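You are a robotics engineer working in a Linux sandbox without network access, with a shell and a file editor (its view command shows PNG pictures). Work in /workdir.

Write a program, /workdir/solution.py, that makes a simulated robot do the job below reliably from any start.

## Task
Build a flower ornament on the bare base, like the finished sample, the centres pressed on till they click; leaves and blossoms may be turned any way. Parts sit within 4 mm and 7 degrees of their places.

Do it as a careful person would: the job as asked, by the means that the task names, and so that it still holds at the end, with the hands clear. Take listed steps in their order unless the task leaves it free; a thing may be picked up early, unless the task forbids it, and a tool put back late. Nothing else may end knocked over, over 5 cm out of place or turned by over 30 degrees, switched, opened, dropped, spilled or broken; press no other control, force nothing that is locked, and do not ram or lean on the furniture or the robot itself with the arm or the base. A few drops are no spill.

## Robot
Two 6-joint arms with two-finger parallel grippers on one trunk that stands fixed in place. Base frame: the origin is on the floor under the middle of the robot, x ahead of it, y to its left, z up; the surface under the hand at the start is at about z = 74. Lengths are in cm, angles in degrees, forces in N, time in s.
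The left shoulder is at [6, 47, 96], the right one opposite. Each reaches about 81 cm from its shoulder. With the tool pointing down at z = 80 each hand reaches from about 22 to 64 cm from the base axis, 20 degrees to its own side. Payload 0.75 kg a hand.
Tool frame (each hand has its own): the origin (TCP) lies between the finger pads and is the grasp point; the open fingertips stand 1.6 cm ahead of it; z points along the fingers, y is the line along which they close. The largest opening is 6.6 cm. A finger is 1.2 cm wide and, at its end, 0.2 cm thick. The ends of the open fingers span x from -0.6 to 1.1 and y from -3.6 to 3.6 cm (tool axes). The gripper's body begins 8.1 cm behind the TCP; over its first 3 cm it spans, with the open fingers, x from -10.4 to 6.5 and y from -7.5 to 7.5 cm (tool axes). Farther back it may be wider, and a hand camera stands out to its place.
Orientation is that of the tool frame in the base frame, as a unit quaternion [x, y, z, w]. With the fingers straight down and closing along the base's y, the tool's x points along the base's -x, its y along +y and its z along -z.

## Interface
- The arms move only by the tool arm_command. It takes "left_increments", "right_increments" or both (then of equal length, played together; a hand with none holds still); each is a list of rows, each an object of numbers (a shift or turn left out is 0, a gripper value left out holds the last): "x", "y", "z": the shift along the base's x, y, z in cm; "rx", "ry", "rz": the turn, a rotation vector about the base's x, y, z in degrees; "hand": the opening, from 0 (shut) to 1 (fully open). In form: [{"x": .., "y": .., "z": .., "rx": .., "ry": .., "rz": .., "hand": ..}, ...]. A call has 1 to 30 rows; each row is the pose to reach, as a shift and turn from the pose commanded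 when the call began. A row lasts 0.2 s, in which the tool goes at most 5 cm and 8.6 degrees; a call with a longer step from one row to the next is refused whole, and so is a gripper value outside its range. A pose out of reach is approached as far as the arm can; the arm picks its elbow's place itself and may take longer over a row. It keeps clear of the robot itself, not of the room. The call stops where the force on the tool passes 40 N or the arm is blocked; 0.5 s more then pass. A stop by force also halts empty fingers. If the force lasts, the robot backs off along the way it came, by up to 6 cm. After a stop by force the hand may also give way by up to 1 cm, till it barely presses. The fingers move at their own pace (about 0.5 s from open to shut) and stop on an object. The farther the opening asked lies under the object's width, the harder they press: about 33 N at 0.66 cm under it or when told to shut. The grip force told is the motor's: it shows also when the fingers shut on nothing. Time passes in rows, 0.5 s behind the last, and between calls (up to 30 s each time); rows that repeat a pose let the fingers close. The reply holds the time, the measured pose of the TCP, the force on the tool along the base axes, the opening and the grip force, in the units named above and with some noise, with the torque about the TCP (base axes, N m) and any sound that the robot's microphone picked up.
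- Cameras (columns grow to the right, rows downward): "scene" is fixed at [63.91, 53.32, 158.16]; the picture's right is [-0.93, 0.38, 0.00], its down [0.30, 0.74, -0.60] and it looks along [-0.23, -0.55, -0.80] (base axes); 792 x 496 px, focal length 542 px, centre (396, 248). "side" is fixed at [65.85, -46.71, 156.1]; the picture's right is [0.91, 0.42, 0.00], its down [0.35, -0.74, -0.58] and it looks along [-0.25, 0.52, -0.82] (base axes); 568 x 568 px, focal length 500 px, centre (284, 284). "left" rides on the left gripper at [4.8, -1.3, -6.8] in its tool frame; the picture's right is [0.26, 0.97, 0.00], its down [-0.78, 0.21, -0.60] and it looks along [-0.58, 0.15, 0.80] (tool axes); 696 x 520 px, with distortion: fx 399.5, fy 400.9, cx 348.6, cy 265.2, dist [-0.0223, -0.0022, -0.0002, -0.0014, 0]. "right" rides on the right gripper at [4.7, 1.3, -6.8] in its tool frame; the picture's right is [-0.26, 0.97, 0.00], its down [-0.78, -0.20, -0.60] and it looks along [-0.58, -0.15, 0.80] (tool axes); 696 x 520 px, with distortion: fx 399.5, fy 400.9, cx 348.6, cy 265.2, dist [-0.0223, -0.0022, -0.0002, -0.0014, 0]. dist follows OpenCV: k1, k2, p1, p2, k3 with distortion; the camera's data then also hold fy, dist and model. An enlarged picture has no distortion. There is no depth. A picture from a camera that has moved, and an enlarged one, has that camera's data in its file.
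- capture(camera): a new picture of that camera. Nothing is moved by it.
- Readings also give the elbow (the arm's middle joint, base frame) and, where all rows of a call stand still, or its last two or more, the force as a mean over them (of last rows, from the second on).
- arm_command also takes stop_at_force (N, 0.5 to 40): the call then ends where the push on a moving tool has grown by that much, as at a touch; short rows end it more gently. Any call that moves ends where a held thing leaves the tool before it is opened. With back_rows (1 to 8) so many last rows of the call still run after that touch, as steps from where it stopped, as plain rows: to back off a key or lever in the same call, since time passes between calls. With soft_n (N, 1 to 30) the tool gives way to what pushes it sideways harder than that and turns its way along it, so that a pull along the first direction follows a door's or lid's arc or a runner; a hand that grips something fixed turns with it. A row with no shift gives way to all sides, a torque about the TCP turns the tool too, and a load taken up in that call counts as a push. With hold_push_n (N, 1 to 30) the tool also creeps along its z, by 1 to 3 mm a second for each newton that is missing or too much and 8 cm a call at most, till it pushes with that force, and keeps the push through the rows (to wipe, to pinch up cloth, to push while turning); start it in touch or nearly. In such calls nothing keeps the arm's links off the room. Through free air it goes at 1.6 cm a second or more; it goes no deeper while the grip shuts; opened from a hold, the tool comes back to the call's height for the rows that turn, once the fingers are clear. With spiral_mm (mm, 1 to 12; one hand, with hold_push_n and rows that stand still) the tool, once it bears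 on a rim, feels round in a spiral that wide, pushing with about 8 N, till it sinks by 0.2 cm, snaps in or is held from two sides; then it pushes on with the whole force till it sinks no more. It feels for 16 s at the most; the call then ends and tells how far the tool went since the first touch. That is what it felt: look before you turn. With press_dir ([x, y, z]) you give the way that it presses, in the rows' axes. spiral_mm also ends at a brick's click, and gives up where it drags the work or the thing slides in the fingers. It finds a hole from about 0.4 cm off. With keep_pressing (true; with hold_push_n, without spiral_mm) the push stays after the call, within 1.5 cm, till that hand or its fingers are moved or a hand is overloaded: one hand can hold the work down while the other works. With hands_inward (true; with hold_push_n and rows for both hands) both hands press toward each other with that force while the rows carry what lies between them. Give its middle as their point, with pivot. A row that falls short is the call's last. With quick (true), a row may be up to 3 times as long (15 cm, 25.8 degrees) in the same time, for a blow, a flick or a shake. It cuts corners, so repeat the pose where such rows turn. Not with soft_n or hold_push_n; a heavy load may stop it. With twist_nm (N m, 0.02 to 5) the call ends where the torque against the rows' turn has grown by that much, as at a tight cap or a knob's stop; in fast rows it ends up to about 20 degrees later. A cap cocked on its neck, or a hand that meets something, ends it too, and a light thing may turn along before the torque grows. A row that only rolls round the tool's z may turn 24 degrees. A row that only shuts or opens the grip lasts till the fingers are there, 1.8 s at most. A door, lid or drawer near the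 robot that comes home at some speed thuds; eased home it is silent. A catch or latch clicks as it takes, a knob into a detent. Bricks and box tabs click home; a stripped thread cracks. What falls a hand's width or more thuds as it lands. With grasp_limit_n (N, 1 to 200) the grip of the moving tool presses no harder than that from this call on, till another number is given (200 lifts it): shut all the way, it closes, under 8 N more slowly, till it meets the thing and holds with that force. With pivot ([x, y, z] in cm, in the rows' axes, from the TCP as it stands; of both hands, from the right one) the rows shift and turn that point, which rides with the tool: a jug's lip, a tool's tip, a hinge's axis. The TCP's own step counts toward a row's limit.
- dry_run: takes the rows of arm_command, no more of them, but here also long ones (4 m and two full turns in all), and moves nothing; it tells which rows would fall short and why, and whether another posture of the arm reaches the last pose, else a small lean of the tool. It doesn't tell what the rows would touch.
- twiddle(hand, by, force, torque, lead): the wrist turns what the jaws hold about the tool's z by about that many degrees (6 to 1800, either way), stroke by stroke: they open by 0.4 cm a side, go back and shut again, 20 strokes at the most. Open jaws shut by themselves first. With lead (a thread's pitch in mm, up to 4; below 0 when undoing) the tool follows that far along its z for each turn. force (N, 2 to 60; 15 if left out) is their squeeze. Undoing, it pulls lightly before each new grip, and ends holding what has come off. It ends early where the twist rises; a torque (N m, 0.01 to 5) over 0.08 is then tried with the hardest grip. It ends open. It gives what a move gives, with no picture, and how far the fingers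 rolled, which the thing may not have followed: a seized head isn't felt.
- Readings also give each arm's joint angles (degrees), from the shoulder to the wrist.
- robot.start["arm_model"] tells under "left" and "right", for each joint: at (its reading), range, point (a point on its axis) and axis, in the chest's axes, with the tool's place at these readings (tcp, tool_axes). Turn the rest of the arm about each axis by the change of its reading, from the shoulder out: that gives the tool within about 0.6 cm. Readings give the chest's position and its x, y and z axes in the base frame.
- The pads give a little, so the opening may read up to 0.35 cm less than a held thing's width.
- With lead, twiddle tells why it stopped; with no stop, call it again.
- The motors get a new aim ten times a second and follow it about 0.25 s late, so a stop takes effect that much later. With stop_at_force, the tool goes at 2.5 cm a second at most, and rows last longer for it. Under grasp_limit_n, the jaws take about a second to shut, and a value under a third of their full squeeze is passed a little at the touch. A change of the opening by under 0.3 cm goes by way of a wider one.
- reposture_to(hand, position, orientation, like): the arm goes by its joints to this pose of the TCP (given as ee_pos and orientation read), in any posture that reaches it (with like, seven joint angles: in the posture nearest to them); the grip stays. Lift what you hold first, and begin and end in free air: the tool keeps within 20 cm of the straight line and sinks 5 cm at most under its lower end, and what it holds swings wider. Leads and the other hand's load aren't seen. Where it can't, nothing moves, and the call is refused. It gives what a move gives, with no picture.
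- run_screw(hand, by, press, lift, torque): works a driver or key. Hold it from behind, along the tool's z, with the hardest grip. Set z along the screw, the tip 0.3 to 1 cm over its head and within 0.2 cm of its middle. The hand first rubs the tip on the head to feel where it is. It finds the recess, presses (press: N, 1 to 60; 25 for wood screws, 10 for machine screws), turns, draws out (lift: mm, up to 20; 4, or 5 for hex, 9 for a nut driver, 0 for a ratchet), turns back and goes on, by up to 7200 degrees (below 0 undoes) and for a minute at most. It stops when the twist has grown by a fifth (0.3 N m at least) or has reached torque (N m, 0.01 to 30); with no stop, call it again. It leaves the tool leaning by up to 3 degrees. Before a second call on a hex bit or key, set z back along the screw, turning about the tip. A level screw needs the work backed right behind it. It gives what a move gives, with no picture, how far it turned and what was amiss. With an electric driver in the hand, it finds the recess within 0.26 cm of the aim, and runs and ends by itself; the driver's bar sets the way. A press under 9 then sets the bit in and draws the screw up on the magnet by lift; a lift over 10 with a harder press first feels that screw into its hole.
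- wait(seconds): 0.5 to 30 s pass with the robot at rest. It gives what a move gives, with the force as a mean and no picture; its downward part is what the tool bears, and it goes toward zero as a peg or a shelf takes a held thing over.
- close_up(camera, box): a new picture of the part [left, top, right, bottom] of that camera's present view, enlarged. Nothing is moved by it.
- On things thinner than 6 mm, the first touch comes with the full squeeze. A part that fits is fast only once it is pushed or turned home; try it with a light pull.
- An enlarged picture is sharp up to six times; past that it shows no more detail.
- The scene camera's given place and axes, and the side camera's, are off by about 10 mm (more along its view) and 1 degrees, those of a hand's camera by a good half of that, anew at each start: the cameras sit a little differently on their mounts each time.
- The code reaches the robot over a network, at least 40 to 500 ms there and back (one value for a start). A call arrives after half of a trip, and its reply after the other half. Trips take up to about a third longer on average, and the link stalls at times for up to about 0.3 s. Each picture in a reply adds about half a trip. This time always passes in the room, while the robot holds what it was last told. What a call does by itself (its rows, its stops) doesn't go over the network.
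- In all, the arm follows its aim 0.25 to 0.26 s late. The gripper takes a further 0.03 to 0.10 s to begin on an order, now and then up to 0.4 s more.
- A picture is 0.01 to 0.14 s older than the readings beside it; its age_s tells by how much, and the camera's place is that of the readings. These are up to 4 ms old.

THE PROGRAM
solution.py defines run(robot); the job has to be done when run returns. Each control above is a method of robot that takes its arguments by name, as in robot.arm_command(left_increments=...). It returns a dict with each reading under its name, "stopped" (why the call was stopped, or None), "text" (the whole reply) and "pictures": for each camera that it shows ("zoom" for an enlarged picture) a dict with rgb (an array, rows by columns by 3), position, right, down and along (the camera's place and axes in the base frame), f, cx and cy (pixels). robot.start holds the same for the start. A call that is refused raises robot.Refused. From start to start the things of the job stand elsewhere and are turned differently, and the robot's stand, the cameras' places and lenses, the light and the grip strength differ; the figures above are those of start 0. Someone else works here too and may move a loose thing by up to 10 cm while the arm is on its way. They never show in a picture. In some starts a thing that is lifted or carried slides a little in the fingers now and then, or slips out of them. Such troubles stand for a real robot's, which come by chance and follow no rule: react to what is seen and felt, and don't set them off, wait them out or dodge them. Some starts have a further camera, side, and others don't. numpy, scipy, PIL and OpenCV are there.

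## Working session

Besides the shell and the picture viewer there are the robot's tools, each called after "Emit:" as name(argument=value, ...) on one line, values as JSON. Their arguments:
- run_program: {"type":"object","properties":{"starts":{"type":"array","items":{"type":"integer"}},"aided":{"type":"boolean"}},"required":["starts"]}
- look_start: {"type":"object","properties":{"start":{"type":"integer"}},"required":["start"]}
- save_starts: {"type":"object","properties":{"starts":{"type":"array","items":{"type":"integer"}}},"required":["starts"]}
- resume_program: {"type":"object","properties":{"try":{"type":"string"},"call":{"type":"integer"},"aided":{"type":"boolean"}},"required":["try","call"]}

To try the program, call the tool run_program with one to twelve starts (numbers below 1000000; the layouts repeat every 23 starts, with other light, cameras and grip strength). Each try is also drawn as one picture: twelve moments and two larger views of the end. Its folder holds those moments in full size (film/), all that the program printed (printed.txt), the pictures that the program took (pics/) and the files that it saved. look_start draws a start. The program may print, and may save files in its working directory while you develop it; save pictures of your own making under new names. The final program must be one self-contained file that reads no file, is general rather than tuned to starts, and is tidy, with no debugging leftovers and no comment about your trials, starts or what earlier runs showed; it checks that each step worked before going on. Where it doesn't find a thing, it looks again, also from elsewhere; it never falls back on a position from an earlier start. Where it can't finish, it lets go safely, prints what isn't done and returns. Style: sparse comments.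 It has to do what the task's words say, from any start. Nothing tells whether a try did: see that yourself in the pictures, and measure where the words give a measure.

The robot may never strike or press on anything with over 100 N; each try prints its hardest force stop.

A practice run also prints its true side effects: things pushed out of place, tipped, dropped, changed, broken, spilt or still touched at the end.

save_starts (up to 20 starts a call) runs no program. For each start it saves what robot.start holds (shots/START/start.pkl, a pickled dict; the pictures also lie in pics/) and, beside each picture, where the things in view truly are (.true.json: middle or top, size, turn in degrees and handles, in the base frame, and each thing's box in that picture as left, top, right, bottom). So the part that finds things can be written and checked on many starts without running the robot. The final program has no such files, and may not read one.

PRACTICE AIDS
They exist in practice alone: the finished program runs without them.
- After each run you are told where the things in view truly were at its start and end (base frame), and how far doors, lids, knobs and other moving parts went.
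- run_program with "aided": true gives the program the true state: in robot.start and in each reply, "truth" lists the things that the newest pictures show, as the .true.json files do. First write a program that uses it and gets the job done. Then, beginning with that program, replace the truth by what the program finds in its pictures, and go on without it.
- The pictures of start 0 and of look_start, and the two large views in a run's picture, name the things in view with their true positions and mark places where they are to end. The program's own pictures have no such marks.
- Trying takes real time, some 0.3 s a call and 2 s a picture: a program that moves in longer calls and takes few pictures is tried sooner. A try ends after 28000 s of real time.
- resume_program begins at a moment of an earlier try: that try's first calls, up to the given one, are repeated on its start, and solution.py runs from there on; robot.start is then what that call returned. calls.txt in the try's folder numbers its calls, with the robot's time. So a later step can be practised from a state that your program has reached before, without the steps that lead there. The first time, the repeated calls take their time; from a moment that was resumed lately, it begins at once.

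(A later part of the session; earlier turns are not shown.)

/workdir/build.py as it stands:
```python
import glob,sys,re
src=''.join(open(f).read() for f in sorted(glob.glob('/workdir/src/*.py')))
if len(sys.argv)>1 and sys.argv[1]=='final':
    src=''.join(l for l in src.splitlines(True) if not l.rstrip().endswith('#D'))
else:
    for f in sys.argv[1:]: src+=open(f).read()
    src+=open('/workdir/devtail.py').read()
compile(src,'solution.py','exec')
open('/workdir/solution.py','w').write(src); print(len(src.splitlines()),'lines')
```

```bash
cd /workdir && cat src/70_handling.py
```

```text
# ---------------------------------------------------------------- taking a part

def forget(bench, part, why, fell=True):
    """Strikes out a part that is not where it was taken to be, and gives the failure to raise."""
    bench.last_seen = part.middle * [1, 1, 0] + TABLE * UP
    bench.parts.remove(part)
    if fell or part.length:
        bench.falls.append((part.sort, bench.last_seen))
    for arm in bench.arms:
        arm.held = None if arm.held is part else arm.held
    return Failed(f"{part} {why}")


def locate(bench, arm, part, radius, earlier=()):
    """Fits a part that is not held to a new picture of the hand camera."""
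    view, before = bench.look(arm), part.middle
    if radius:
        scan(view, part, radius, all_turns(part))
    matches = fit([(view, part)], (0.5, 0.3, 0.2, 0.12, 0.08, 0.05), earlier)
    part.local, arm.anchor.local = shifted(part.local, part.sunk * UP), shifted(arm.anchor.local, part.sunk * UP)
    (share, length), strain = agreement(view, part), np.linalg.norm(difference(arm.anchor.prior, arm.anchor.T)[:3])
    log("  locate", part.kind, part.T[:3, 3], heading(part.T[:3, 0]), share, length, likelihood(view, part), "lean", angle_between(part.T[:3, 2], UP), "anchor", difference(arm.anchor.prior, arm.anchor.T)[:3])  #D
    show("locate", view, [part])  #D
    if radius and part.kind == "centre":
        share = likelihood(view, part)
    if share < (0.55 if radius else 0.35) or length < 2 * part.shape.radius ** 0.5 or strain > 0.95:
        arm.anchor = None
        bench.misses.append((part.sort, before))
        raise forget(bench, part, "is not where it was taken to be", fell=False)
    view.cache.clear()
    return matches


def unsettle(part, play):
    """Lets the next fit move a held part in the fingers by about so many cm."""
    part.assume(part.local, doubt(play, (15 * play, 15 * play, 40 * play), apply(inverse(part.local), PAD)))


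def check_hold(bench, arm):
    """Measures how the held part sits in the fingers, seeking it farther and farther from where it sat."""
    part, before = arm.held, arm.held.local
    if not arm.holding:
        raise forget(bench, part, "is not in the fingers")
    view, found = bench.look(arm), []
    for play, radius in ((0.1, 0), (0.1, 0.75), (0.25, 0.75), (0.6, 1.8)):
        part.local = before
        unsettle(part, play)
        if radius:
            scan(view, part, radius, np.arange(-60, 61, 10) * (1 if part.kind == "leaf" else 0.4) if PERIOD[part.kind] else (0,))
        fit([(view, part)], (1.5 * play, play, 0.15, 0.08, 0.05))
        share = agreement(view, part)[0]
        found.append((share - 0.15 * play - 0.05 * (radius > 0), part.local))
        if share > 0.87:
            break
    share, part.local = max(found, key=lambda pair: pair[0])
    log("  hold", arm.opening, difference(before, part.local) * [1, 1, 1, 57, 57, 57], np.array([f[0] for f in found]))  #D
    show("hold", view, [part])  #D
    if share < 0.35 - 0.06 * sum(sort == part.sort for sort, _ in bench.falls):  # if it never shows well, the light may be poor
        part.local = before
        raise Failed(f"{part} does not sit in the fingers as it should")


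def seize(arm, part, inside):
    """Lowers the open fingers round a part and shuts them; inside is the tool's pose in the part's frame."""
    goal, opening = inverse(arm.bias) @ part.T @ inside, arm.opening
    if not arm.land(goal, PAD):
        arm.slide(shifted(goal, 3 * UP))
        raise Failed(f"the fingers did not get round {part}")
    log("  at part", apply(goal, PAD) - apply(arm.T, PAD))  #D
    if part.kind == "leaf":  # its pointed shape shoots out of a hard grip that is askew
        arm.grip(0, 4)
        if not (2.1 < arm.opening < 2.6 or arm.opening > 5.5):
            log("  askew", arm.opening)  #D
            arm.grip(opening)
            arm.slide(shifted(arm.T, 3 * UP))
            raise Failed(f"{part} did not come to rest between the fingers")
    arm.grip(0, 18 if part.kind == "leaf" else 200)
    local = inverse(arm.bias @ arm.T) @ part.T
    arm.held, arm.width, part.parent, part.fallen = part, arm.opening, arm.frame, False
    part.local = shifted(local, [0, inverse(inside)[1, 3] - local[1, 3], 0])
    arm.bodies()


def approach(bench, arm, part, inside, opening):
    """Brings the fingers over a part, and finds it exactly; till it is struck out, this counts as a setback."""
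    planned, room = part.T @ inside, bench.room(arm, opening, [part], alone=True)
    lookout = lookout_over(room, planned)
    bench.setbacks.append((part.sort, arm, planned))
    if lookout is None:
        raise Failed(f"there is no free way to {part}")
    bench.make_way(arm, [lookout, arm.kin.solve(planned)])
    bench.travel(arm, lookout, opening)
    part.unsure(0.8)
    matches = locate(bench, arm, part, 2.5)
    change, joints = difference(planned, part.T @ inside), arm.kin.solve(part.T @ inside)
    if (np.linalg.norm(change * [1, 1, 1, 4, 4, 4]) > 1.8 or ease(arm.kin, joints, 8) < NEVER
            or room.clearance(joints, working=True) < -0.3):
        bench.setbacks.pop()
        raise Failed(f"{part} lies otherwise than planned")
    arm.slide(shifted(inverse(arm.bias) @ part.T @ inside, 2.2 * UP), rest=2)
    locate(bench, arm, part, 0, matches)


def take(bench, arm, part, hold, tilt):
    inside, width = grasp(part, hold, tilt)
    approach(bench, arm, part, inside, opening_for(width))
    room = bench.room(arm, opening_for(width), [part], alone=True)
    lower = [grasp(part, hold, tilt, high)[0] for high in (0, 0.5) if tilt > 33]
    seize(arm, part, next((T for T in lower if merit(room, part.T @ T) > -4), inside))
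    arm.slide(shifted(arm.T, (4.6 if part.length else 2.5) * UP), step=0.6)
    check_hold(bench, arm)
    bench.setbacks.pop()


def drag(bench, part, way):
    """Sets a corner of the shut fingertips in the part's hole and draws it along the table."""
    arm, inside, tip = way.arm, hook(part, way.along, way.tilt), FINGER_ENDS[0]
    approach(bench, arm, part, inside, opening_for(0))
    arm.grip(0)
    goal = shifted(inverse(arm.bias) @ part.T @ inside, -0.15 * UP)
    arm.settle(shifted(goal, 1.1 * UP), tip, 0.15, 0.3)
    arm.slide(goal, step=0.3)
    log("  hooked", apply(goal, tip) - apply(arm.T, tip), arm.force)  #D
    arm.slide(shifted(goal, way.shift), step=0.4)
    log("  dragged", apply(goal, tip) + way.shift - apply(arm.T, tip), arm.force)  #D
    arm.slide(shifted(arm.T, 3 * UP), step=0.6)
    part.local = intended = shifted(part.local, way.shift)
    part.unsure(0.8)
    locate(bench, arm, part, 4)
    if flat(part.T[:3, 3] - intended[:3, 3]) < flat(way.shift) / 2:
        bench.setbacks.pop()


def camera_postures(arm, place, sides, rises, distances):
    """Postures that point the hand camera at a place, from so far round, so steeply down and so far off."""
    for side, rise, far in itertools.product(sides, rises, distances):
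        azimuth = radial(arm, place) + side
        camera = place + far * (np.sin(np.radians(rise)) * UP - np.cos(np.radians(rise)) * toward(azimuth))
        R = tool_axes(azimuth - 0.3 * side, 66 - rise)
        yield arm.kin.solve(pose(camera - R @ arm.mount[:3, 3], R))


def viewpoint(bench, arm, part):
    """A posture from which a hand that holds a stem has a part in plain view."""
    room, found = bench.room(arm, alone=True), []
    for joints in camera_postures(arm, part.middle, range(-45, 46, 15), (30, 40, 50, 60), (20, 24, 28, 33, 38)):
        if ease(arm.kin, joints) > NEVER and room.clearance(joints) > 2:
            tool = arm.kin.forward(joints)
            blockers = [body for body in bench.things() if body is not arm.held] + [Body(tool @ arm.held.local, shape=arm.held.shape)]
            view = View(bench.lenses[arm.hand], Body(tool @ arm.mount), 1, blockers)
            found.append((np.log(len(outline(view, part, 1.0)[0]) + 1) + 0.1 * ease(arm.kin, joints), joints))
    if not found:
        raise Failed(f"there is no free view of {part}")
    return max(found, key=lambda pair: pair[0])[1]


def rake(bench, arm, part, stop):
    """Draws a part nearer with the foot of the held stem, which is bound for a stop, till the fingers can get at the part."""
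    stem = arm.held
    for strokes in range(7):
        bench.travel(arm, viewpoint(bench, arm, part))
        check_hold(bench, arm)
        part.unsure(1.5)
        locate(bench, arm, part, 3.5)
        value, tool, shift = stroke(Planner(bench, part).room(arm, 0.0), part, inverse(stem.local))
        now = prospect(bench, part, stop)
        log("  stroke", value, shift, flat(part.middle - arm.kin.shoulder), now)  #D
        if strokes == 6 or value < NEVER or now > FAIR or now > prospect(bench, part, stop, 0.7 * shift):
            break
        goal = inverse(arm.bias) @ tool
        bench.make_way(arm, [arm.kin.solve(tool)])
        bench.travel(arm, arm.kin.solve(shifted(tool, 3.5 * UP)))
        if arm.land(goal, stem.local[:3, 3]):
            for share, up in ((0.15, 0.4), (0.4, 0.1), (0.7, 0), (1, 0)):  # the foot dips as the joints turn back
                arm.slide(shifted(goal, share * shift + up * UP), step=0.4)
                log("  raked", apply(arm.bias @ arm.T, stem.local[:3, 3]), apply(tool, stem.local[:3, 3]) + share * shift, arm.force)  #D
            part.local = shifted(part.local, 0.6 * shift)
        arm.slide(shifted(arm.T, 3.5 * UP), step=0.6)


# ---------------------------------------------------------------- lining a part up with its seat

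def loosen(bodies):
    """Lets the next fit find anew how these parts lean on the base or on each other."""
    for body in bodies:
        if isinstance(body, Part):
            body.assume(body.local, doubt(0.04, (1.5, 1.5, 3)))


class Sighting:
    """Views of a held part and of its seat, fitted together."""

    def __init__(self, bench, arm, seat):
        self.bench, self.arm, self.seat, self.part = bench, arm, seat, arm.held
        self.matches, self.lines, self.eyes, self.stands = [], [], [], []
        self.fixed = {name: Body(camera.T, doubt(0.3, 0.05)) for name, camera in bench.fixed.items()}
        self.targets = own_bodies(bench, seat) + [bench.base] * (seat.on is bench.base)
        unsettle(self.part, 0.1)
        loosen(self.targets)

    @property
    def mouth(self):
        return apply(self.seat.T, self.seat.travel * UP)

    def frame(self):
        own = apply(self.part.T, self.part.shape.cloud)
        return np.vstack([own, self.mouth + corners(np.array([-3.5, -3.5, -5.5]), np.array([3.5, 3.5, 1]))])

    def promise(self, camera, blockers):
        """From 0 to 1, how much a camera at this pose would show of the part and the seat where they meet."""
        view = View(dict(rgb=np.zeros((300, 400, 0)), f=260, cx=200, cy=150), Body(camera), np.ones(3), blockers)
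        view.camera.local = camera @ pose(R=swing(UP, apply(inverse(camera), self.mouth)))
        view.f = 12 * np.linalg.norm(camera[:3, 3] - self.mouth)
        lengths = []
        for bodies, around in (([self.part], self.part.T[:3, 3]), (self.targets, self.mouth)):
            points = np.vstack([outline(view, body, 3.0)[0] for body in bodies])
            lengths.append(0.25 * np.sum(np.linalg.norm(points - around, axis=1) < 3.4))
        return min(1.0, min(lengths) / 5)

    def look(self, eye):
        """Adds a view to the fit, if it shows both the part and the seat as they should be."""
        view = self.bench.look(eye, None if eye is self.arm else self.frame())
        view.camera = self.fixed.get(eye, view.camera)
        held = Twin(self.part)
        movable = {b.origin: b.local for body in [held, view.camera] + self.targets for b in body.chain()}
        slack = (0.8, 0.5, 0.32, 0.2, 0.12, 0.08, 0.05)[eye in self.eyes:]
        matches = fit([(view, body) for body in [held] + self.targets], slack, self.matches)
        shares, lengths = np.transpose([agreement(view, body) for body in self.targets])
        part_seen, seat_seen = agreement(view, held)[0] > 0.45, shares @ lengths > max(2.5, 0.55 * lengths.sum())
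        lower_end = np.prod(agreement(view, held, held.T[:3, 3]))
        show("sight", view, [held] + self.targets)  #D
        rep = (np.array(agreement(view, held)), lower_end, shares, lengths)  #D
        view.cache.clear()
        if part_seen and seat_seen:
            self.matches += matches
        else:
            for body, local in movable.items():
                body.local = local
        if part_seen and seat_seen and lower_end > 1.5:
            self.lines.append(unit(self.mouth - view.camera.T[:3, 3]))
            self.eyes += [eye] * (eye not in self.eyes)
        log("  sight", getattr(eye, "hand", eye), *rep, part_seen and seat_seen, "off", self.offset(), "hand", difference(self.part.prior, self.part.local) * [1, 1, 1, 57, 57, 57], "lean", np.degrees(self.seat.T[:2, 2]))  #D
        return part_seen and seat_seen

    @staticmethod
    def vagueness(lines):
        """How ill these lines of sight fix a level offset: 1 for two at right angles, more for worse."""
        lines = [line for i, line in enumerate(lines) if all(angle_between(line, other) > 8 for other in lines[:i])]
        grip = sum((np.eye(3) - np.outer(line, line) for line in lines), 0.01 * np.eye(3))
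        return np.linalg.eigvalsh(np.linalg.inv(grip)[:2, :2])[-1]

    def watcher_posture(self):
        """Where the other hand's camera adds most to what has been seen."""
        bench, mouth, found = self.bench, self.mouth, []
        watcher = bench.other(self.arm)
        lowered = self.arm.kin.solve(shifted(self.arm.T, self.seat.T[:3, 3] - self.part.T[:3, 3]), self.arm.joints)
        room = bench.room(watcher, other_also_at=[q for q in [lowered] if q is not None])
        for joints in [watcher.joints, *camera_postures(watcher, mouth, range(-60, 61, 15), (14, 26, 38, 50), (22, 30, 40))]:
            comfort = ease(watcher.kin, joints, 0)
            if comfort > NEVER:
                camera = watcher.kin.forward(joints) @ watcher.mount
                seen, far = in_sight(camera, np.array([mouth, self.part.T[:3, 3]]))
                line = unit(mouth - camera[:3, 3])
                new = all(angle_between(line, mouth - stand) > 10 for stand in self.stands)
                if new and seen.all() and camera[2, 3] > TABLE + 12 and room.clearance(joints) > 2.5:
                    gain = np.log(self.vagueness(self.lines + [line])) if self.lines else 0.0
                    found.append((0.5 * comfort - gain - far[0] / 60 - 0.4 * np.abs(joints - watcher.joints).max(), joints, camera))
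        blockers = [b for b in bench.blockers() if b.parent is not watcher.frame and b.shape is not LINK]
        found = sorted(found, key=lambda way: -way[0])[:25]
        found = [(value + 2.5 * self.promise(camera, blockers), joints) for value, joints, camera in found]
        for _, joints in sorted(found, key=lambda way: -way[0])[:4]:
            if room.plain_route(watcher.joints, joints) is not None:
                return joints

    def gather(self):
        """Looks till the part's offset from its seat is known in both level directions."""
        bench, watcher = self.bench, self.bench.other(self.arm)
        self.look(self.arm)
        for name, camera in self.fixed.items():
            if self.promise(camera.T, bench.blockers()) > 0.7:
                self.look(name)
        for _ in range(3):
            joints = self.watcher_posture() if self.vagueness(self.lines) > 2.5 else None
            if joints is None:
                break
            if np.abs(joints - watcher.joints).max() > 0.01:
                bench.travel(watcher, joints)
            self.stands.append((watcher.T @ watcher.mount)[:3, 3])
            self.look(watcher)
        if not self.lines:
            raise Failed(f"{self.part} could not be seen against its seat")

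    def again(self):
        """Looks once more from the same places, for the part may have shifted in the fingers; tells whether it was seen."""
        self.matches = [m for m in self.matches if m["body"].origin is not self.part]
        unsettle(self.part, 0.12)
        return any([self.look(eye) for eye in self.eyes])

    def offset(self):
        """Where the part is now, in the seat's frame."""
        self.arm.bodies()
        return apply(inverse(self.seat.T), self.part.T[:3, 3])


# ---------------------------------------------------------------- putting a part on

class Insertion(Sighting):
    """Brings a held part down on its seat at a given turn, learning how far from its aim the arm lands."""

    def __init__(self, bench, arm, seat, yaw):
        super().__init__(bench, arm, seat)
        self.yaw, self.trim, self.gain = yaw, np.zeros(3), 0.85

    def goal(self, height):
        """The tool's pose, by the readings, that holds the part in line with its seat and so far over it."""
        return inverse(self.arm.bias) @ self.seat.T @ pose(height * UP, yawed(self.yaw)) @ inverse(self.part.local)

    def dip(self, top, bottom, rise=True, aside=np.zeros(3)):
        """Gives the height over the seat that the part comes down to."""
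        goal, end = shifted(self.goal(bottom), aside), self.part.local[:3, 3]
        self.arm.descend(shifted(goal, self.trim), top - bottom, rise)
        if not self.arm.holding:
            raise Failed(f"{self.part} has slipped out")
        if bottom > self.seat.rim:
            miss = apply(goal, end) - apply(self.arm.T, end)
            if miss[2] < -1.1:
                raise Failed(f"something holds {self.part} up")
            self.trim, self.gain = np.clip(self.trim + self.gain * miss, -0.7, 0.7), 0.55
        log("  dip", bottom - self.seat.rim, self.offset() - self.seat.rim * UP, "trim", self.trim, self.arm.force)  #D
        return self.offset()[2]

    def enter(self):
        """Dips the part, more and more to the sides, till it goes in over the rim; it hovers to be looked at before each dip."""
        rim, inward = self.seat.rim, radial(self.arm, self.mouth) + 180
        stiff = self.seat.host is self.bench.base  # a stem on the base's rim, or a heart on its peg, does not slip in by itself
        self.dip(self.seat.travel + 1.55, self.seat.travel + 0.65)
        for attempt in range(7):
            if not self.again():
                return False
            self.dip(rim + 1.25 if attempt else self.seat.travel + 1.25, rim + 0.5)
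            aside = 0.025 * attempt * (attempt > 1) * toward(137 * attempt) + 0.1 * stiff * toward(inward)
            if self.dip(rim + 0.8, rim - 0.5, aside=aside) > rim - 0.28 and stiff:
                self.arm.stir(inward)
                log("  stir", self.offset() - rim * UP, self.arm.force)  #D
            if self.offset()[2] < rim - 0.28:
                return True
            self.dip(rim + 1.4, rim + 0.6)
        return False

    def lower(self):
        """Slides the part down in short goes, so that it is not forced where it sticks; gives the height that is left."""
        height = self.offset()[2]
        for _ in range(6):
            before, height = height, self.dip(height, max(-0.25, height - 1.2), rise=False)
            if height < 0.15 or height > before - 0.1:
                break
        return height

    def straighten(self):
        """Brings the stem under the held part upright."""
        stem = self.seat.host
        if stem is not self.bench.base:
            stem.local = stem.seat.local @ pose(R=yawed(heading(stem.local[:3, 0])))
            way = (self.seat.T[:3, 3] - apply(self.seat.T, self.offset())) * [1, 1, 0]
            self.arm.settle(shifted(self.arm.T, way), self.part.local[:3, 3], 0.25, 0.4, tries=2)
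            log("  straighten", way)  #D

    def run(self):
        """Tells whether the part is on its seat or, having slipped out over it, may be."""
        self.arm.heard = ""
        try:
            self.gather()
            if not self.enter() or self.lower() > self.seat.rim - (1.3 if self.part.length else 0.4):
                return False
            if self.seat.kind == "centre":
                self.arm.press((7, 11))
            self.straighten()
            return True
        except Failed as error:
            log("FAILED in insertion", error)  #D
            print(f"Trying again: {error}.")
            self.arm.rest()
            return not self.arm.holding


def release(arm, host, local, lift):
    """Opens the fingers and draws them up; the part stays at this pose on its host."""
    part = arm.held
    arm.grip(opening_for(max(arm.opening, arm.width) + 0.1))
    arm.held, part.parent, part.local, part.score = None, host, local, 1.0
    arm.slide(shifted(arm.T, lift * UP), step=0.6)


def inspect(bench, eyes, part, seat, least):
    """How far over its seat a part sits that has been let go; least is how well it has to show there."""
    bodies, seated, views = list(dict.fromkeys([part] + own_bodies(bench, seat))), part.local, []
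    frame = apply(seat.T, corners(np.array([-4, -4, -5]), np.array([4, 4, 2 + (part.length or 0)])))
    for some in (eyes, [name for name in bench.fixed if name not in eyes]):
        part.local = seated
        loosen(bodies)
        part.assume(seated, doubt((0.05, 0.05, 0.3), (2, 2, 6)))
        views += [bench.look(eye, frame) for eye in some]
        for view in views:
            view.camera = view.camera if view.camera.parent else Body(view.camera.T, doubt(0.3, 0.05))
        pairs = list(itertools.product(views, bodies + [bench.base] * (seat.on is bench.base)))
        fit(pairs, (0.5, 0.3, 0.2, 0.12, 0.08, 0.05))
        (share, length), height = mean_agreement(views, part), difference(seated, part.local)[2]
        log("  inspect", share, length, height, "lean", np.degrees(part.T[:2, 2]), np.degrees(seat.T[:2, 2]), np.ravel([agreement(view, part) for view in views]))  #D
        if share > 0.6 and length > 3 and height < 0.25:
            break
    for view in views: show("inspect", view, bodies)  #D
    if share < least and length > 3:
        raise forget(bench, part, "did not stay on its seat")
    return height


def push_home(arm, centre):
    """Presses on the top of a centre with shut fingertips."""
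    arm.grip(0)
    R = arm.T[:3, :3]
    tip = FINGER_ENDS[np.argmin(FINGER_ENDS @ R[2])]
    goal = pose(apply(inverse(arm.bias) @ centre.T, 2 * centre.shape.middle) - R @ tip, R)
    arm.settle(shifted(goal, 0.7 * UP), tip, 0.12, 0.3)
    log("  push", apply(goal, tip) - apply(arm.T, tip))  #D
    arm.slide(shifted(goal, -0.1 * UP), step=0.3)
    arm.press((5, 9, 14, 20))
    arm.slide(shifted(arm.T, 2 * UP), step=0.6)


def hover(bench, arm, seat):
    """Carries the held part over a seat; gives the turn at which it is to go on."""
    part = arm.held
    room = bench.room(arm, opening_for(arm.opening), [part] + own_bodies(bench, seat), alone=True)
    value, yaw = placement(room, inverse(part.local), seat)
    if value < NEVER:
        raise Failed(f"{part} can't be put on as it is held")
    seated = seat.T @ pose(R=yawed(yaw)) @ inverse(part.local)
    above = arm.kin.solve(shifted(seated, (seat.travel + 1.6) * UP))
    bench.make_way(arm, [above, arm.kin.solve(seated)])
    bench.travel(arm, above)
    check_hold(bench, arm)
    return yaw


def put(bench, arm, seat):
    """Puts the held part on a seat and lets go; tells whether it is fast there."""
    part = arm.held
    for _ in range(4):
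        yaw = hover(bench, arm, seat)
        if seat.on is None:
            arm.descend(seat.T @ pose(-0.2 * UP, yawed(yaw)) @ inverse(part.local), 1.8, rise=False)
            arm.bodies()
            release(arm, None, on_table(part.T), 2.5)
            return False
        insertion = Insertion(bench, arm, seat, yaw)
        if insertion.run():
            slipped, inside, eyes = not arm.holding, inverse(part.local), list(dict.fromkeys([arm] + insertion.eyes[-1:]))
            release(arm, seat.host, seat.local @ pose(R=yawed(yaw)), seat.travel + 2)
            height = inspect(bench, eyes, part, seat, 0.5 if slipped else 0.3)
            for _ in range(3):
                if seat.kind == "centre" and not arm.clicked:
                    push_home(arm, part)
                    height = inspect(bench, eyes, part, seat, 0.3)
            if seat.kind == "centre" or height < 0.35:
                part.local = shifted(part.local, -height * UP)
                return seat.kind != "centre" or arm.clicked
            seize(arm, part, inside)
        arm.slide(insertion.goal(seat.travel + 1.6), step=0.6)
        if not insertion.lines:
            for each in (bench.other(arm), arm):
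                bench.park(each)
            bench.check_base()
    raise Failed(f"{part} did not go on")


def put_down(bench, arm):
    """Lays the held part on a free spot of the table, as flat as the hand allows, and leaves it to be found anew."""
    part, options = arm.held, []
    room = bench.room(arm, opening_for(arm.opening), [part], alone=True)
    others = room.balls[:, :3] * [1, 1, 0] + TABLE * UP
    for spot, side, tilt in itertools.product(free_spots(bench, part, 12), range(-75, 76, 25), range(-40, 56, 6)):
        T = resting(part.shape, spot, tool_axes(radial(arm, spot) + side, tilt) @ part.local[:3, :3])
        tool, half = T @ inverse(part.local), (part.length or 1) / 2 * toward(heading(T[:3, 2]))
        value = min(merit(room, shifted(tool, up * UP)) for up in (0.2, 2.5))
        if value > NEVER:
            gap = segment_distance(others, spot - half, spot + half).min()
            options.append((value - 8 * apply(T, part.shape.middle)[2] - 40 * ramp(gap, 4, 0) ** 2, tool))
    if not options:
        raise Failed(f"there is no place to put {part} down")
    tool = max(options, key=lambda option: option[0])[1]
    bench.travel(arm, arm.kin.solve(shifted(tool, 2.5 * UP)))
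    arm.descend(tool, 2.5, rise=False)
    arm.bodies()
    release(arm, None, part.T, 3)
    forget(bench, part, "was put down")
```

```bash
cd /workdir && for s in 141 146; do echo == $s; grep -n -B12 -A14 "could not be seen" runs/037_start$s/log.txt | cut -c1-220; done; echo == 147;  grep -n -B10 -A10 "something holds" runs/037_start147/log.txt | cut -c1-220
```

```text
== 141
468-[501 971]   land [-0.15 -0.01 -0.18] [ 0.2   0.33 -0.56  0.2   0.66 -0.38] [0.3 1.3 0.4]
469-[502 973]   land [ 0.08 -0.02  0.2 ] [ 0.15  0.26 -0.59  0.31  0.71 -0.61] [0.1 0.3 0.9]
470-[503 976]   land [ 0.05 -0.06  0.15] [ 0.1   0.13 -0.45  0.49  0.6  -0.84] [ 0.  -0.6  1.5]
471-[504 978]   land [0.23 0.03 0.1 ] [ 0.04  0.21 -0.66  0.35  0.63 -0.64] [-0.4  0.3  0.3]
472-[505 980]   land [-0.32  0.01 -0.2 ] [ 0.14  0.18 -0.48  0.44  0.64 -0.68] [1.1 1.2 0.9]
473-[505 980]   at part [-0.32  0.01 -0.2 ]
474-[508 985]   hold 1.06 [ 0.   -0.03 -0.02 -0.1  -0.02  0.15] [0.83 0.78 0.75 0.7 ]
475-[510 988]   hold 1.06 [-0.08 -0.1   0.   -0.4   0.34  0.17] [0.94]
476-[511 988]   sight right [ 0.96 10.78] 0.00 [0.] [0.] False off [0.1  0.33 4.08] hand [0. 0. 0. 0. 0. 0.] lean [0. 0.]
477-[513 992]   sight left [0.94 4.66] 0.00 [1.] [22.53] True off [-0.05  0.46  3.97] hand [ 0.1   0.04 -0.02  0.14 -0.42  0.01] lean [0. 0.]
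478-[515 995]   sight left [ 1.   14.86] 1.25 [0.95] [34.8] True off [0.12 0.64 3.98] hand [ 0.15  0.01 -0.02  0.09 -0.63  0.21] lean [0. 0.]
479-[517 998]   sight left [1.   7.58] 0.00 [0.98] [34.22] True off [0.05 0.53 3.92] hand [ 0.12  0.04 -0.02  0.2  -0.5  -0.43] lean [0. 0.]
480:[517 998] FAILED in insertion the 15.6 cm stem could not be seen against its seat
481-[526 1008] check base [(np.float64(30.871279240683194), array([-0.06, -0.12,  0.  ,  0.  ,  0.  ,  0.01])), (np.float64(23.865493353050496), array([-0.02, -0.14,  0.  ,  0.  ,  0.  ,  0.01])), (np.float64(-8.10889451
482-[528 1016]   hold 1.06 [-0.1  -0.1   0.03 -0.37  0.37  0.14] [0.93]
483-[529 1016]   sight right [ 0.95 10.88] 0.00 [0.] [0.] False off [ 0.14 -0.16  3.98] hand [0. 0. 0. 0. 0. 0.] lean [0. 0.]
484-[530 1016]   sight side [ 0.98 25.24] 6.70 [0.99] [27.94] True off [-0.03  0.02  4.14] hand [ 0.14  0.05  0.02  0.15 -0.67 -0.92] lean [0. 0.]
485-[532 1022]   sight left [ 0.97 22.61] 7.00 [0.99] [36.08] True off [0.04 0.13 3.82] hand [ 0.11  0.08 -0.02  0.38 -0.39 -2.5 ] lean [0. 0.]
486-[533 1025]   dip 0.65 [ 0.01 -0.06  0.72] trim [ 0.05 -0.01 -0.06] [0.1 0.  0.3]
487-[534 1025]   sight side [ 0.98 24.44] 6.70 [0.99] [29.36] True off [-0.03 -0.13  3.17] hand [ 0.09 -0.02  0.04 -0.2  -0.38  0.91] lean [0. 0.]
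488-[535 1025]   sight left [ 0.93 22.24] 6.79 [0.99] [34.41] True off [-0.01 -0.1   3.09] hand [ 0.04  0.01  0.03  0.05 -0.05  2.18] lean [0. 0.]
489-[536 1029]   dip 0.50 [0.05 0.13 0.52] trim [-0.01  0.05 -0.07] [ 0.4 -0.4  0.6]
490-[537 1031]   dip -0.50 [-0.05 -0.06 -0.45] trim [-0.01  0.05 -0.07] [ 0.5 -0.6  1.1]
491-[538 1033]   dip -1.65 [-0.07 -0.07 -1.65] trim [-0.01  0.05 -0.07] [0.5 0.  0.4]
492-[539 1035]   dip -2.35 [-0.11 -0.   -2.17] trim [-0.01  0.05 -0.07] [-1.2 -0.8  3.5]
493-[543 1039]   inspect 0.97 22.80 -0.08 lean [-0.49  0.01] [0. 0.] [ 0.98  9.25  0.97 22.8 ]
494-[543 1039] MOVE the green leaf [ 32.75 -22.35  74.  ] -1.24 right (180, 0.0, 0.0) 48 to the leaf on the 15.6 cm stem 
== 146
404-[385 670]   land [0.04 0.02 0.11] [-0.12  0.23 -0.01  0.3   0.05 -0.17] [-1.7  0.6  0.5]
405-[386 672]   land [-0.11  0.06 -0.12] [-0.13  0.23  0.15  0.3   0.03 -0.24] [ 1.5 -0.8  1.4]
406-[387 674]   land [0.14 0.01 0.2 ] [-0.14  0.12  0.05  0.19 -0.01 -0.12] [-1.8  1.5  0.9]
407-[388 676]   land [-0.11 -0.01 -0.2 ] [-0.13  0.21  0.16  0.28 -0.03 -0.29] [0.  0.1 0.8]
408-[389 678]   land [-0.   -0.06 -0.03] [-0.11  0.23  0.16  0.33 -0.07 -0.35] [-0.1  0.8  1.1]
409-[389 678]   at part [-0.   -0.06 -0.03]
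410-[392 682]   hold 1.06 [ 0.02 -0.06 -0.   -0.46  0.07 -0.56] [0.97]
411-[395 692]   hold 1.06 [ 0.03  0.08 -0.04  0.42 -0.18  0.6 ] [0.98]
412-[396 692]   sight left [ 1.   14.29] 0.00 [0.] [0.] False off [-0.2  -0.25  3.44] hand [0. 0. 0. 0. 0. 0.] lean [0. 0.]
413-[398 695]   sight right [0.91 3.27] 0.00 [1.] [18.15] True off [-0.18 -0.24  3.63] hand [-0.05  0.    0.03  0.02  0.29 -0.02] lean [0. 0.]
414-[400 698]   sight right [0. 0.] 0.00 [1.] [25.6] False off [-0.18 -0.24  3.63] hand [-0.05  0.    0.03  0.02  0.29 -0.02] lean [0. 0.]
415-[402 700]   sight right [0. 0.] 0.00 [0.95] [20.61] False off [-0.18 -0.24  3.63] hand [-0.05  0.    0.03  0.02  0.29 -0.02] lean [0. 0.]
416:[402 700] FAILED in insertion the 13.6 cm stem could not be seen against its seat
417-[410 710] check base [(np.float64(-0.0624895254025688), array([-0.02, -0.01,  0.  ,  0.  ,  0.  ,  0.  ])), (np.float64(0.4717016500305675), array([-0.  , -0.02,  0.  ,  0.  ,  0.  ,  0.  ]))]
418-[412 717]   hold 1.05 [-0.04 -0.19 -0.04 -1.09  0.2   0.19] [0.98]
419-[413 717]   sight left [ 1.   14.26] 0.00 [0.] [0.] False off [0.27 0.18 3.42] hand [0. 0. 0. 0. 0. 0.] lean [0. 0.]
420-[415 720]   sight right [ 1.   10.67] 2.55 [1.] [18.07] True off [0.41 0.32 3.66] hand [-0.07 -0.14  0.03 -0.78  0.39  0.05] lean [0. 0.]
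421-[417 725]   sight right [1.   1.44] 1.44 [0.96] [19.42] True off [0.47 0.22 3.78] hand [-0.04 -0.16  0.05 -0.92  0.14  0.25] lean [0. 0.]
422-[419 728]   sight right [1.   1.28] 1.28 [0.96] [17.68] True off [0.47 0.22 3.79] hand [-0.04 -0.16  0.05 -0.92  0.11  0.25] lean [0. 0.]
423-[420 730]   dip 0.65 [-0.13  0.28  1.09] trim [-0.24 -0.11 -0.38] [ 0.8 -1.1  1.5]
424-[421 730]   sight right [1.   1.82] 1.82 [0.97] [17.81] True off [-0.37  0.21  3.1 ] hand [ 0.03  0.12  0.04  0.6  -0.16 -0.08] lean [0. 0.]
425-[422 733]   dip 0.50 [ 0.07 -0.28  0.12] trim [-0.08 -0.07 -0.17] [ 0.2 -1.9  0.1]
426-[423 735]   dip -0.50 [ 0.06  0.08 -0.05] trim [-0.08 -0.07 -0.17] [ 1.6 -0.5  3.1]
427-[424 738]   stir [-0.75 -0.6  -2.14] [-4.1  6.5 -3. ]
428-[425 740]   dip -2.35 [-0.09 -0.13 -2.2 ] trim [-0.08 -0.07 -0.17] [-4.6  7.9  3.9]
429-[429 743]   inspect 0.99 10.87 -0.20 lean [-0.52  0.19] [0. 0.] [ 0.98 10.87  1.    2.35]
430-[429 743] MOVE the green leaf [34.86  0.87 74.01] -0.05 right (0, 0.0, 0.0) 19 to the leaf on the 13.6 cm stem 
== 147
490-[513 875]   locate blossom [ 26.35 -15.76  74.02] -25.65 0.99 19.83 0.99 lean 0.38 anchor [ 0.01 -0.02 -0.01]
491-[515 878]   locate blossom [ 26.32 -15.78  74.02] -25.64 0.99 13.80 0.99 lean 0.46 anchor [-0.01 -0.03 -0.05]
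492-[516 880]   land [-0.07 -0.21 -0.09] [-0.11 -0.15  0.5   0.02 -0.33 -0.03] [-1.9 -2.2  0.4]
493-[517 883]   land [ 0.09 -0.02 -0.08] [-0.13  0.07  0.22 -0.13 -0.09 -0.14] [-1.1 -0.5  0.6]
494-[517 883]   at part [ 0.09 -0.02 -0.08]
495-[520 887]   hold 5.50 [-0.02 -0.   -0.01  0.17  0.48  0.24] [0.97]
496-[523 897]   hold 5.50 [ 0.01 -0.   -0.01  0.07 -0.15  0.15] [0.96]
497-[524 897]   sight right [ 0.97 14.2 ] 13.83 [0. 0.] [0. 0.] False off [0.29 0.31 2.08] hand [0. 0. 0. 0. 0. 0.] lean [-0.21 -0.26]
498-[526 901]   sight left [1.   6.77] 6.77 [0.95 0.82] [12.22  7.16] True off [0.15 0.1  2.32] hand [-0.02 -0.01  0.03  0.13 -0.01  0.37] lean [-0.73  0.49]
499-[528 905]   sight left [1.   4.09] 4.09 [0.92 0.77] [ 8.97 11.43] True off [0.23 0.15 2.35] hand [-0.03 -0.02  0.04  0.04 -0.21  0.45] lean [-0.23  0.4 ]
500:[529 907] FAILED in insertion something holds the blue blossom up
501-[533 911]   hold 5.50 [ 0.03  0.02 -0.04 -0.    0.3  -0.53] [0.98]
502-[534 911]   sight right [ 0.99 14.28] 14.10 [0. 0.] [0. 0.] False off [ 0.03 -0.35  4.82] hand [0. 0. 0. 0. 0. 0.] lean [-0.23  0.4 ]
503-[535 911]   sight scene [ 0.87 13.44] 11.74 [0.94 0.93] [11.61 11.28] True off [ 0.26 -0.61  5.04] hand [ 0.01 -0.02  0.02 -0.93  0.67  0.44] lean [-1.29 -0.27]
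504-[537 914]   sight left [1.   2.01] 2.01 [0.8  0.76] [10.46 11.76] True off [ 0.25 -0.55  5.03] hand [-0.02 -0.03  0.02 -0.66  0.6   0.31] lean [-0.31  0.02]
505-[538 916]   dip 0.65 [-0.19 -0.29  1.26] trim [-0.28  0.07 -0.52] [1.  1.1 0.4]
506-[539 916]   sight scene [ 0.88 14.18] 12.54 [0.95 0.93] [10.87 11.04] True off [-0.18 -0.14  3.27] hand [ 0.01 -0.02  0.06 -0.27 -0.1   0.13] lean [-0.34  0.01]
507-[540 916]   sight left [0.81 2.18] 1.77 [0.81 0.69] [10.54 11.73] True off [-0.19 -0.26  3.2 ] hand [-0.01 -0.02  0.04 -0.28 -0.09  0.07] lean [-0.34  0.01]
508-[541 919]   dip 0.50 [-0.05  0.11  0.26] trim [-0.24  0.11 -0.39] [0.7 1.3 1.1]
509-[542 921]   dip -0.50 [ 0.1   0.01 -0.3 ] trim [-0.24  0.11 -0.39] [0.  0.8 1.1]
510-[543 923]   dip -1.50 [ 0.13 -0.05 -1.33] trim [-0.24  0.11 -0.39] [-0.2  0.3  0.5]
```

```bash
cd /workdir && python3 build.py final && python3 lint.py; wc solution.py; grep -nE "\blog\(|show\(|traceback|#D|open\(|pickle|import os|truth|imwrite" solution.py | grep -v "np.log\|math.log"; echo ---; grep -nE "#" solution.py | cut -c1-220
```

```text
2683 lines
unused global _
unused global _
unused global _
unused global _
unused global _
unused global _
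unused global _
undefined set()
lines 2683 longest [135, 136, 136, 136, 136, 136, 137, 137, 137, 138] over 140: 0
  2683  17404 136180 solution.py
---
33:# ---------------------------------------------------------------- geometry
111:# ---------------------------------------------------------------- the kit, in cm
229:# hue from, hue to, saturation where it begins to count and where it counts fully
236:# as on the sample: the hole in the base, the stem's length and the blossom's colour; the peg and its heart
253:# after how many degrees each kind looks the same again; 0 for the round ones
257:# ---------------------------------------------------------------- outline fitting
617:# ---------------------------------------------------------------- arm kinematics
626:        self.limits[1, 1] += 0.066  # the shoulder may go right to its end stop
694:    # deviations of the calibration: six joint offsets, flex of four joints, the camera's mount
881:# ---------------------------------------------------------------- calibration
961:# ---------------------------------------------------------------- keeping clear
1054:        floor[-1] += 0.35  # the camera is a cube that turns a flat side down
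1147:# ---------------------------------------------------------------- finding things in a view
1296:    if part.colour in ("pink", "purple"):  # purple in warm light comes close to pink in blue shade
1324:# ---------------------------------------------------------------- what is on the table
1342:        # spots examined in this search; places where a close look found nothing; where parts fell; where one was missed last
1381:    # moving
1422:    # finding the base, and learning the arms' errors from it
1518:    # finding the loose parts
1773:# ---------------------------------------------------------------- choosing how to hold and to place
2078:# ---------------------------------------------------------------- taking a part
2131:    if share < 0.35 - 0.06 * sum(sort == part.sort for sort, _ in bench.falls):  # if it never shows well, the light may be poor
2142:    if part.kind == "leaf":  # its pointed shape shoots out of a hard grip that is askew
2242:            for share, up in ((0.15, 0.4), (0.4, 0.1), (0.7, 0), (1, 0)):  # the foot dips as the joints turn back
2248:# ---------------------------------------------------------------- lining a part up with its seat
2369:# ---------------------------------------------------------------- putting a part on
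2398:        stiff = self.seat.host is self.bench.base  # a stem on the base's rim, or a heart on its peg, does not slip in by itself
2555:# ---------------------------------------------------------------- the job
```

```bash
cd /workdir && cat src/30_arm.py | grep -v "#D$"
```

```text
# ---------------------------------------------------------------- arm kinematics

class Kinematics:
    """Joints in radians: waist, shoulder, elbow, forearm roll, wrist pitch, wrist roll."""

    def __init__(self, model, chest):
        real = [i for i, (low, high) in enumerate(model["range"]) if high > low]
        self.real = real
        self.limits = np.radians(model["range"])[real] + [0.06, -0.06]
        self.limits[1, 1] += 0.066  # the shoulder may go right to its end stop
        at, point = np.radians(model["at"])[real], np.array(model["point"])[real] + chest
        self.side = float(np.sign(model["axis"][0][2]))
        self.shoulder = point[1]
        upper, fore = point[2] - point[1], point[4] - point[2]
        self.upper, self.fore = np.linalg.norm(upper), np.linalg.norm(fore)
        self.hand = np.linalg.norm(np.array(model["tcp"]) + chest - point[4])
        self.kink = np.arctan2(upper @ toward(np.degrees(self.side * at[0])), upper[2]) - at[1]

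    def frames(self, q):
        """The tool's pose, and a point on each joint's axis with that axis."""
        R = turn([0, 0, self.side * q[0]])
        pitch = R[:, 1]
        elbow = self.shoulder + self.upper * (R @ [np.sin(q[1] + self.kink), 0, np.cos(q[1] + self.kink)])
        R = R @ turn([0, q[1] + q[2] - np.pi / 2, 0])
        wrist, along = elbow + self.fore * R[:, 0], R[:, 0]
        R = R @ turn([self.side * q[3], 0, 0])
        bend = R[:, 1]
        R = R @ turn([0, q[4], 0]) @ turn([self.side * q[5], 0, 0])
        tool = pose(wrist + self.hand * R[:, 0], np.column_stack([-R[:, 2], R[:, 1], R[:, 0]]))
        points = np.array([self.shoulder, self.shoulder, elbow, wrist, wrist, wrist])
        return tool, points, np.array([self.side * UP, pitch, pitch, self.side * along, bend, self.side * R[:, 0]])

    def forward(self, q):
        return self.frames(q)[0]

    def jacobian(self, q):
        tool, points, axes = self.frames(q)
        return np.vstack([np.cross(axes, tool[:3, 3] - points).T, axes.T])

    def solve(self, T, near=None):
        """Joints for a tool pose, elbow up, with the wrist nearest to a posture; None where out of reach."""
        w = T[:3, 3] - self.hand * T[:3, 2] - self.shoulder
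        far = np.linalg.norm(w)
        if not 8 < far < self.upper + self.fore - 0.3:
            return None
        lift = np.arccos((self.upper ** 2 + far ** 2 - self.fore ** 2) / (2 * self.upper * far))
        inner = np.arccos((self.upper ** 2 + self.fore ** 2 - far ** 2) / (2 * self.upper * self.fore))
        waist, shoulder = np.arctan2(w[1], w[0]), np.arctan2(flat(w), w[2]) - lift - self.kink
        elbow = np.pi - inner + self.kink
        M = (turn([0, 0, waist]) @ turn([0, shoulder + elbow - np.pi / 2, 0])).T @ np.column_stack([T[:3, 2], T[:3, 1], -T[:3, 0]])
        q = np.array([self.side * waist, shoulder, elbow, self.side * np.arctan2(M[1, 0], -M[2, 0]),
                      np.arccos(np.clip(M[0, 0], -1, 1)), self.side * np.arctan2(M[0, 1], M[0, 2])])
        flipped = np.r_[q[:3], wrap(q[3] + np.pi, 2 * np.pi), -q[4], wrap(q[5] + np.pi, 2 * np.pi)]
        return min(q, flipped, key=lambda j: abs(j[3] - (0 if near is None else near[3])))

    def load(self, q):
        """Roughly the torque of the arm's own weight on each joint, in N m."""
        tool, points, axes = self.frames(q)
        masses = ((0.8, (points[1] + points[2]) / 2, 1), (0.75, (points[2] + points[3]) / 2, 2),
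                  (0.9, 0.55 * points[3] + 0.45 * tool[:3, 3], 5))
        return sum(-0.098 * kg * (np.cross(at - points, UP) * axes).sum(1) * (np.arange(6) <= last) for kg, at, last in masses)


def camera_pose(picture):
    u, _, v = np.linalg.svd(np.column_stack([picture["right"], picture["down"], picture["along"]]))
    return pose(picture["position"], u @ v)


def moved_by(x):
    return pose(x[:3], turn(x[3:]))


class Arm:
    """One arm: its true pose from the readings, and commands that make up for sag and joint friction."""
    SAG = np.radians([0, 0.16, 0.11, 0.3, 0.4, 0])
    BAND = np.radians([0.2, 0.65, 0.45, 0.2, 0.2, 0.25])
    GIVE = np.radians([0.8, 0.24, 0.24, 1.0, 0.5, 1.0])
    # deviations of the calibration: six joint offsets, flex of four joints, the camera's mount
    UNSURE = np.r_[np.radians([1.5, 1.0, 1.0, 3.0, 3.0, 3.0, 0.05, 0.1, 0.3, 0.3]), 0.5, 0.5, 1.0, np.radians([0.7] * 3)]

    def __init__(self, robot, hand):
        self.robot, self.hand = robot, hand
        self.kin = Kinematics(robot.start["arm_model"][hand], np.array(robot.start["chest position"]))
        self.fix, self.tension = np.zeros(16), np.zeros(6)
        self.note(robot.start)
        self.nominal_mount = inverse(self.read) @ camera_pose(robot.start["pictures"][hand])
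        self.aim, self.trust, self.held, self.width, self.heard = None, 0.0, None, 0.0, ""
        self.anchor = self.frame = None

    def bodies(self):
        """Fingers and palm as they stand. Their frame hangs on an anchor, which takes up the arm's error hereabouts."""
        T = self.T
        if self.anchor is None or np.linalg.norm(difference(self.anchor.prior, T) * [1, 1, 1, 30, 30, 30]) > 14:
            self.anchor, self.frame = Body(T, doubt(0.25, 0.4)), None
        local = inverse(self.anchor.prior) @ T
        if self.frame is None or np.abs(self.frame.prior - local).max() > 0.02:
            self.frame = Body(local, doubt(0.02, 0.08), self.anchor)
        if self.held:
            self.held.parent = self.frame
        _, elbow, wrist = self.kin.frames(self.joints)[1][1:4]
        links = [Body(pose(a, swing(UP, b - a)), shape=LINK) for a, b in ((self.kin.shoulder, elbow), (elbow, wrist))]
        return [Body(np.eye(4), None, self.frame, shape) for shape in (gripper(round(self.opening, 2)), PALM)] + links

    @property
    def bias(self):
        """Takes the tool's pose by the readings to that by the latest pictures."""
        return self.frame.T @ inverse(self.anchor.prior @ self.frame.prior)

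    def note(self, reply):
        self.read = pose(reply[self.hand + "_ee_pos"], Rotation.from_quat(reply[self.hand + "_orientation"]).as_matrix())
        self.q = np.radians(reply[self.hand + "_joint angles"])[self.kin.real]
        self.opening = reply[self.hand + "_opening"]

    @staticmethod
    def offsets(load, fix):
        return fix[:6] + np.r_[0, fix[6:10], 0] * load

    def true(self, read, q):
        """The true pose of the tool, from the readings of its pose and of the joints."""
        return read @ inverse(self.kin.forward(q)) @ self.kin.forward(q + self.offsets(self.kin.load(q), self.fix))

    @property
    def T(self):
        return self.true(self.read, self.q)

    @property
    def mount(self):
        return self.nominal_mount @ moved_by(self.fix[10:])

    @property
    def joints(self):
        """The true joint angles; the tool's pose is read more finely than the joints themselves."""
        rough = self.q + self.offsets(self.kin.load(self.q), self.fix)
        fine = self.kin.solve(self.T, rough)
        return rough if fine is None or abs(rough[4]) < 0.12 else fine

    @property
    def holding(self):
        return self.held is not None and self.opening > (0.7 if self.held.length else 1.4)

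    @property
    def clicked(self):
        """Whether a snap has been heard, and no pop of it coming undone."""
        return self.heard.rfind("snap") > self.heard.rfind("pop")

    def command_for(self, joints, tension):
        load = self.kin.load(joints)
        return joints - self.offsets(load, self.fix) - self.SAG * load + tension

    def send(self, commands, opening=None, **options):
        """Plays joint commands as rows; the first command is the one that holds now."""
        poses = [self.kin.forward(commands[0])]
        for a, b in zip(commands, commands[1:]):
            for n in range(1, 80):
                more = [self.kin.forward(a + (b - a) * (i + 1) / n) for i in range(n)]
                steps = np.array([difference(A, B) for A, B in zip(poses[-1:] + more, more)])
                if (np.linalg.norm(steps[:, :3], axis=1).max() < 4.0 and np.linalg.norm(steps[:, 3:], axis=1).max() < 0.14
                        and np.abs(b - a).max() < 0.17 * n):
                    break
            poses += more
        self.aim = commands[-1]
        for first in range(0, len(poses) - 1, 30):
            origin, rows = poses[first], []
            for T in poses[first + 1:first + 31]:
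                values = np.r_[T[:3, 3] - origin[:3, 3], np.degrees(rotvec(T[:3, :3] @ origin[:3, :3].T))]
                rows.append(dict(zip(("x", "y", "z", "rx", "ry", "rz"), values.tolist())))
                if opening is not None:
                    rows[-1]["hand"] = float(np.clip(opening / 6.6, 0, 1))
            reply = self.robot.arm_command(**{self.hand + "_increments": rows}, **options)
            self.note(reply)
            self.heard += " ".join(line for line in reply["text"].splitlines() if line.startswith("heard"))
            if reply["stopped"] or np.linalg.norm(difference(self.read, poses[first + len(rows)]) * [1, 1, 1, 25, 25, 25]) > 7:
                self.aim, self.tension = None, np.zeros(6)
                if reply["stopped"]:
                    raise Failed(f"the {self.hand} arm was stopped: {reply['stopped']}")
                raise FellShort(f"the {self.hand} arm fell short")

    def command_now(self):
        """The joint command that holds now: as it was sent, corrected by where the arm came to rest."""
        implied = self.command_for(self.joints, self.tension)
        return implied if self.aim is None else implied + self.trust * (self.aim - implied)

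    def follow(self, path, opening=None, rest=0, gently=False):
        """Moves through true joint postures. gently: each joint first takes up its slack."""
        start = last = self.joints
        commands = [self.command_now()]
        for joints in path:
            step = joints - last
            before, self.tension = self.tension, np.where(np.abs(step) > 3e-4, np.sign(step) * self.BAND, self.tension)
            if gently and len(commands) == 1 and np.any(before * self.tension <= 0):
                commands += [self.command_for(last, self.tension)] * 2
            commands.append(self.command_for(joints, self.tension))
            last = joints
        self.trust = 0.4 if np.abs(last - start).max() < 0.06 else 0.0
        self.send(commands + commands[-1:] * rest, opening)

    def line(self, goal, step=1.0):
        """The joint postures along a straight line from the present pose."""
        T, joints, path = self.T, self.joints, []
        way, spin = goal[:3, 3] - T[:3, 3], rotvec(goal[:3, :3] @ T[:3, :3].T)
        n = int(max(np.linalg.norm(way), 25 * np.linalg.norm(spin)) / step) + 1
        for i in range(1, n + 1):
            joints = self.kin.solve(pose(T[:3, 3] + way * i / n, turn(spin * i / n) @ T[:3, :3]), joints)
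            if joints is None:
                raise Failed("out of reach")
            path.append(joints)
        return path

    def slide(self, goal, step=1.0, rest=1):
        self.follow(self.line(goal, step), rest=rest, gently=True)

    def descend(self, goal, drop, rise, trim=0.0):
        """Comes straight down by drop to a pose, each joint always from the same side; gives by how much each misses.
        rise: goes up there first; trim: added to the joints' aims."""
        high, low = (self.kin.solve(shifted(goal, up * UP), self.joints) for up in (drop, 0))
        if high is None or low is None:
            raise Failed("out of reach")
        now, self.trust = self.command_now(), 1.0
        self.tension = np.where(low - high > -1e-6, self.BAND, -self.BAND)
        down = [self.command_for(joints + trim, self.tension) for joints in np.linspace(high, low, int(drop / 0.35) + 2)]
        self.send([now] + [self.command_for(high + trim, -1.2 * self.tension)] * 3 * rise + down + down[-1:])
        return low - self.joints

    def land(self, goal, point):
        """Comes down on a pose again and again, aiming off by what it has missed; tells whether a point of the tool got there."""
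        trim = 0.0
        for up, drop, gain in [(1.6, 0.7, 0.85), (0, 1.6, 0.6)] + [(0, 0.8, 0.5)] * 4:
            trim = trim + gain * self.descend(shifted(goal, up * UP), drop, True, trim)
            miss = apply(goal, point) - apply(self.T, point)
            if (flat(miss) < 0.17 and abs(miss[2]) < 0.11) or miss[2] < -0.9 - 1.5 * up:
                break
        return np.linalg.norm(miss) < 0.5

    def grip(self, opening, newtons=200):
        self.send([self.command_now()] * 2, opening, grasp_limit_n=newtons)

    def rest(self):
        self.send([self.command_now()] * 2)

    def press(self, forces):
        """Adds these downward forces one after the other till a click is heard, and takes them away again."""
        now, bend = self.command_now(), self.GIVE * (self.kin.jacobian(self.joints)[:3].T @ -UP) / 100
        self.aim = now
        for newtons in forces:
            if not self.clicked:
                self.send([self.aim, (self.aim + now + bend * newtons) / 2] + [now + bend * newtons] * 2)
        self.send([self.aim, (self.aim + now) / 2, now - bend, now - bend])

    def stir(self, first):
        """Draws a small level circle round the last command, beginning in this direction, and ends a little deeper."""
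        now, rates = self.aim, np.linalg.pinv(self.kin.jacobian(self.joints))[:, :3]
        ways = [0.5 * toward(first - 36 * k) for k in range(11)] + [0 * UP, -0.15 * UP, -0.15 * UP]
        self.send([now] + [now + rates @ way for way in ways])

    def settle(self, goal, point, side, height, tries=5):
        """Nudges the arm till a point of the tool is this near to its goal, sideways and in height."""
        for _ in range(tries):
            miss = apply(goal, point) - apply(self.T, point)
            turned = np.degrees(np.linalg.norm(difference(goal, self.T)[3:]))
            if flat(miss) < side and abs(miss[2]) < height and turned < 1.5:
                break
            self.follow(self.line(goal, 0.5), rest=1, gently=flat(miss) > 0.4 or abs(miss[2]) > 0.4)
```

```bash
cd /workdir && cp solution.py old/solution_final_038.py && md5sum solution.py && python3 -c "import ast;ast.parse(open('solution.py').read());import solution;print('ok')"
```

```text
d90ab871b31cc45990fe6fa201edcee6  solution.py
ok
```

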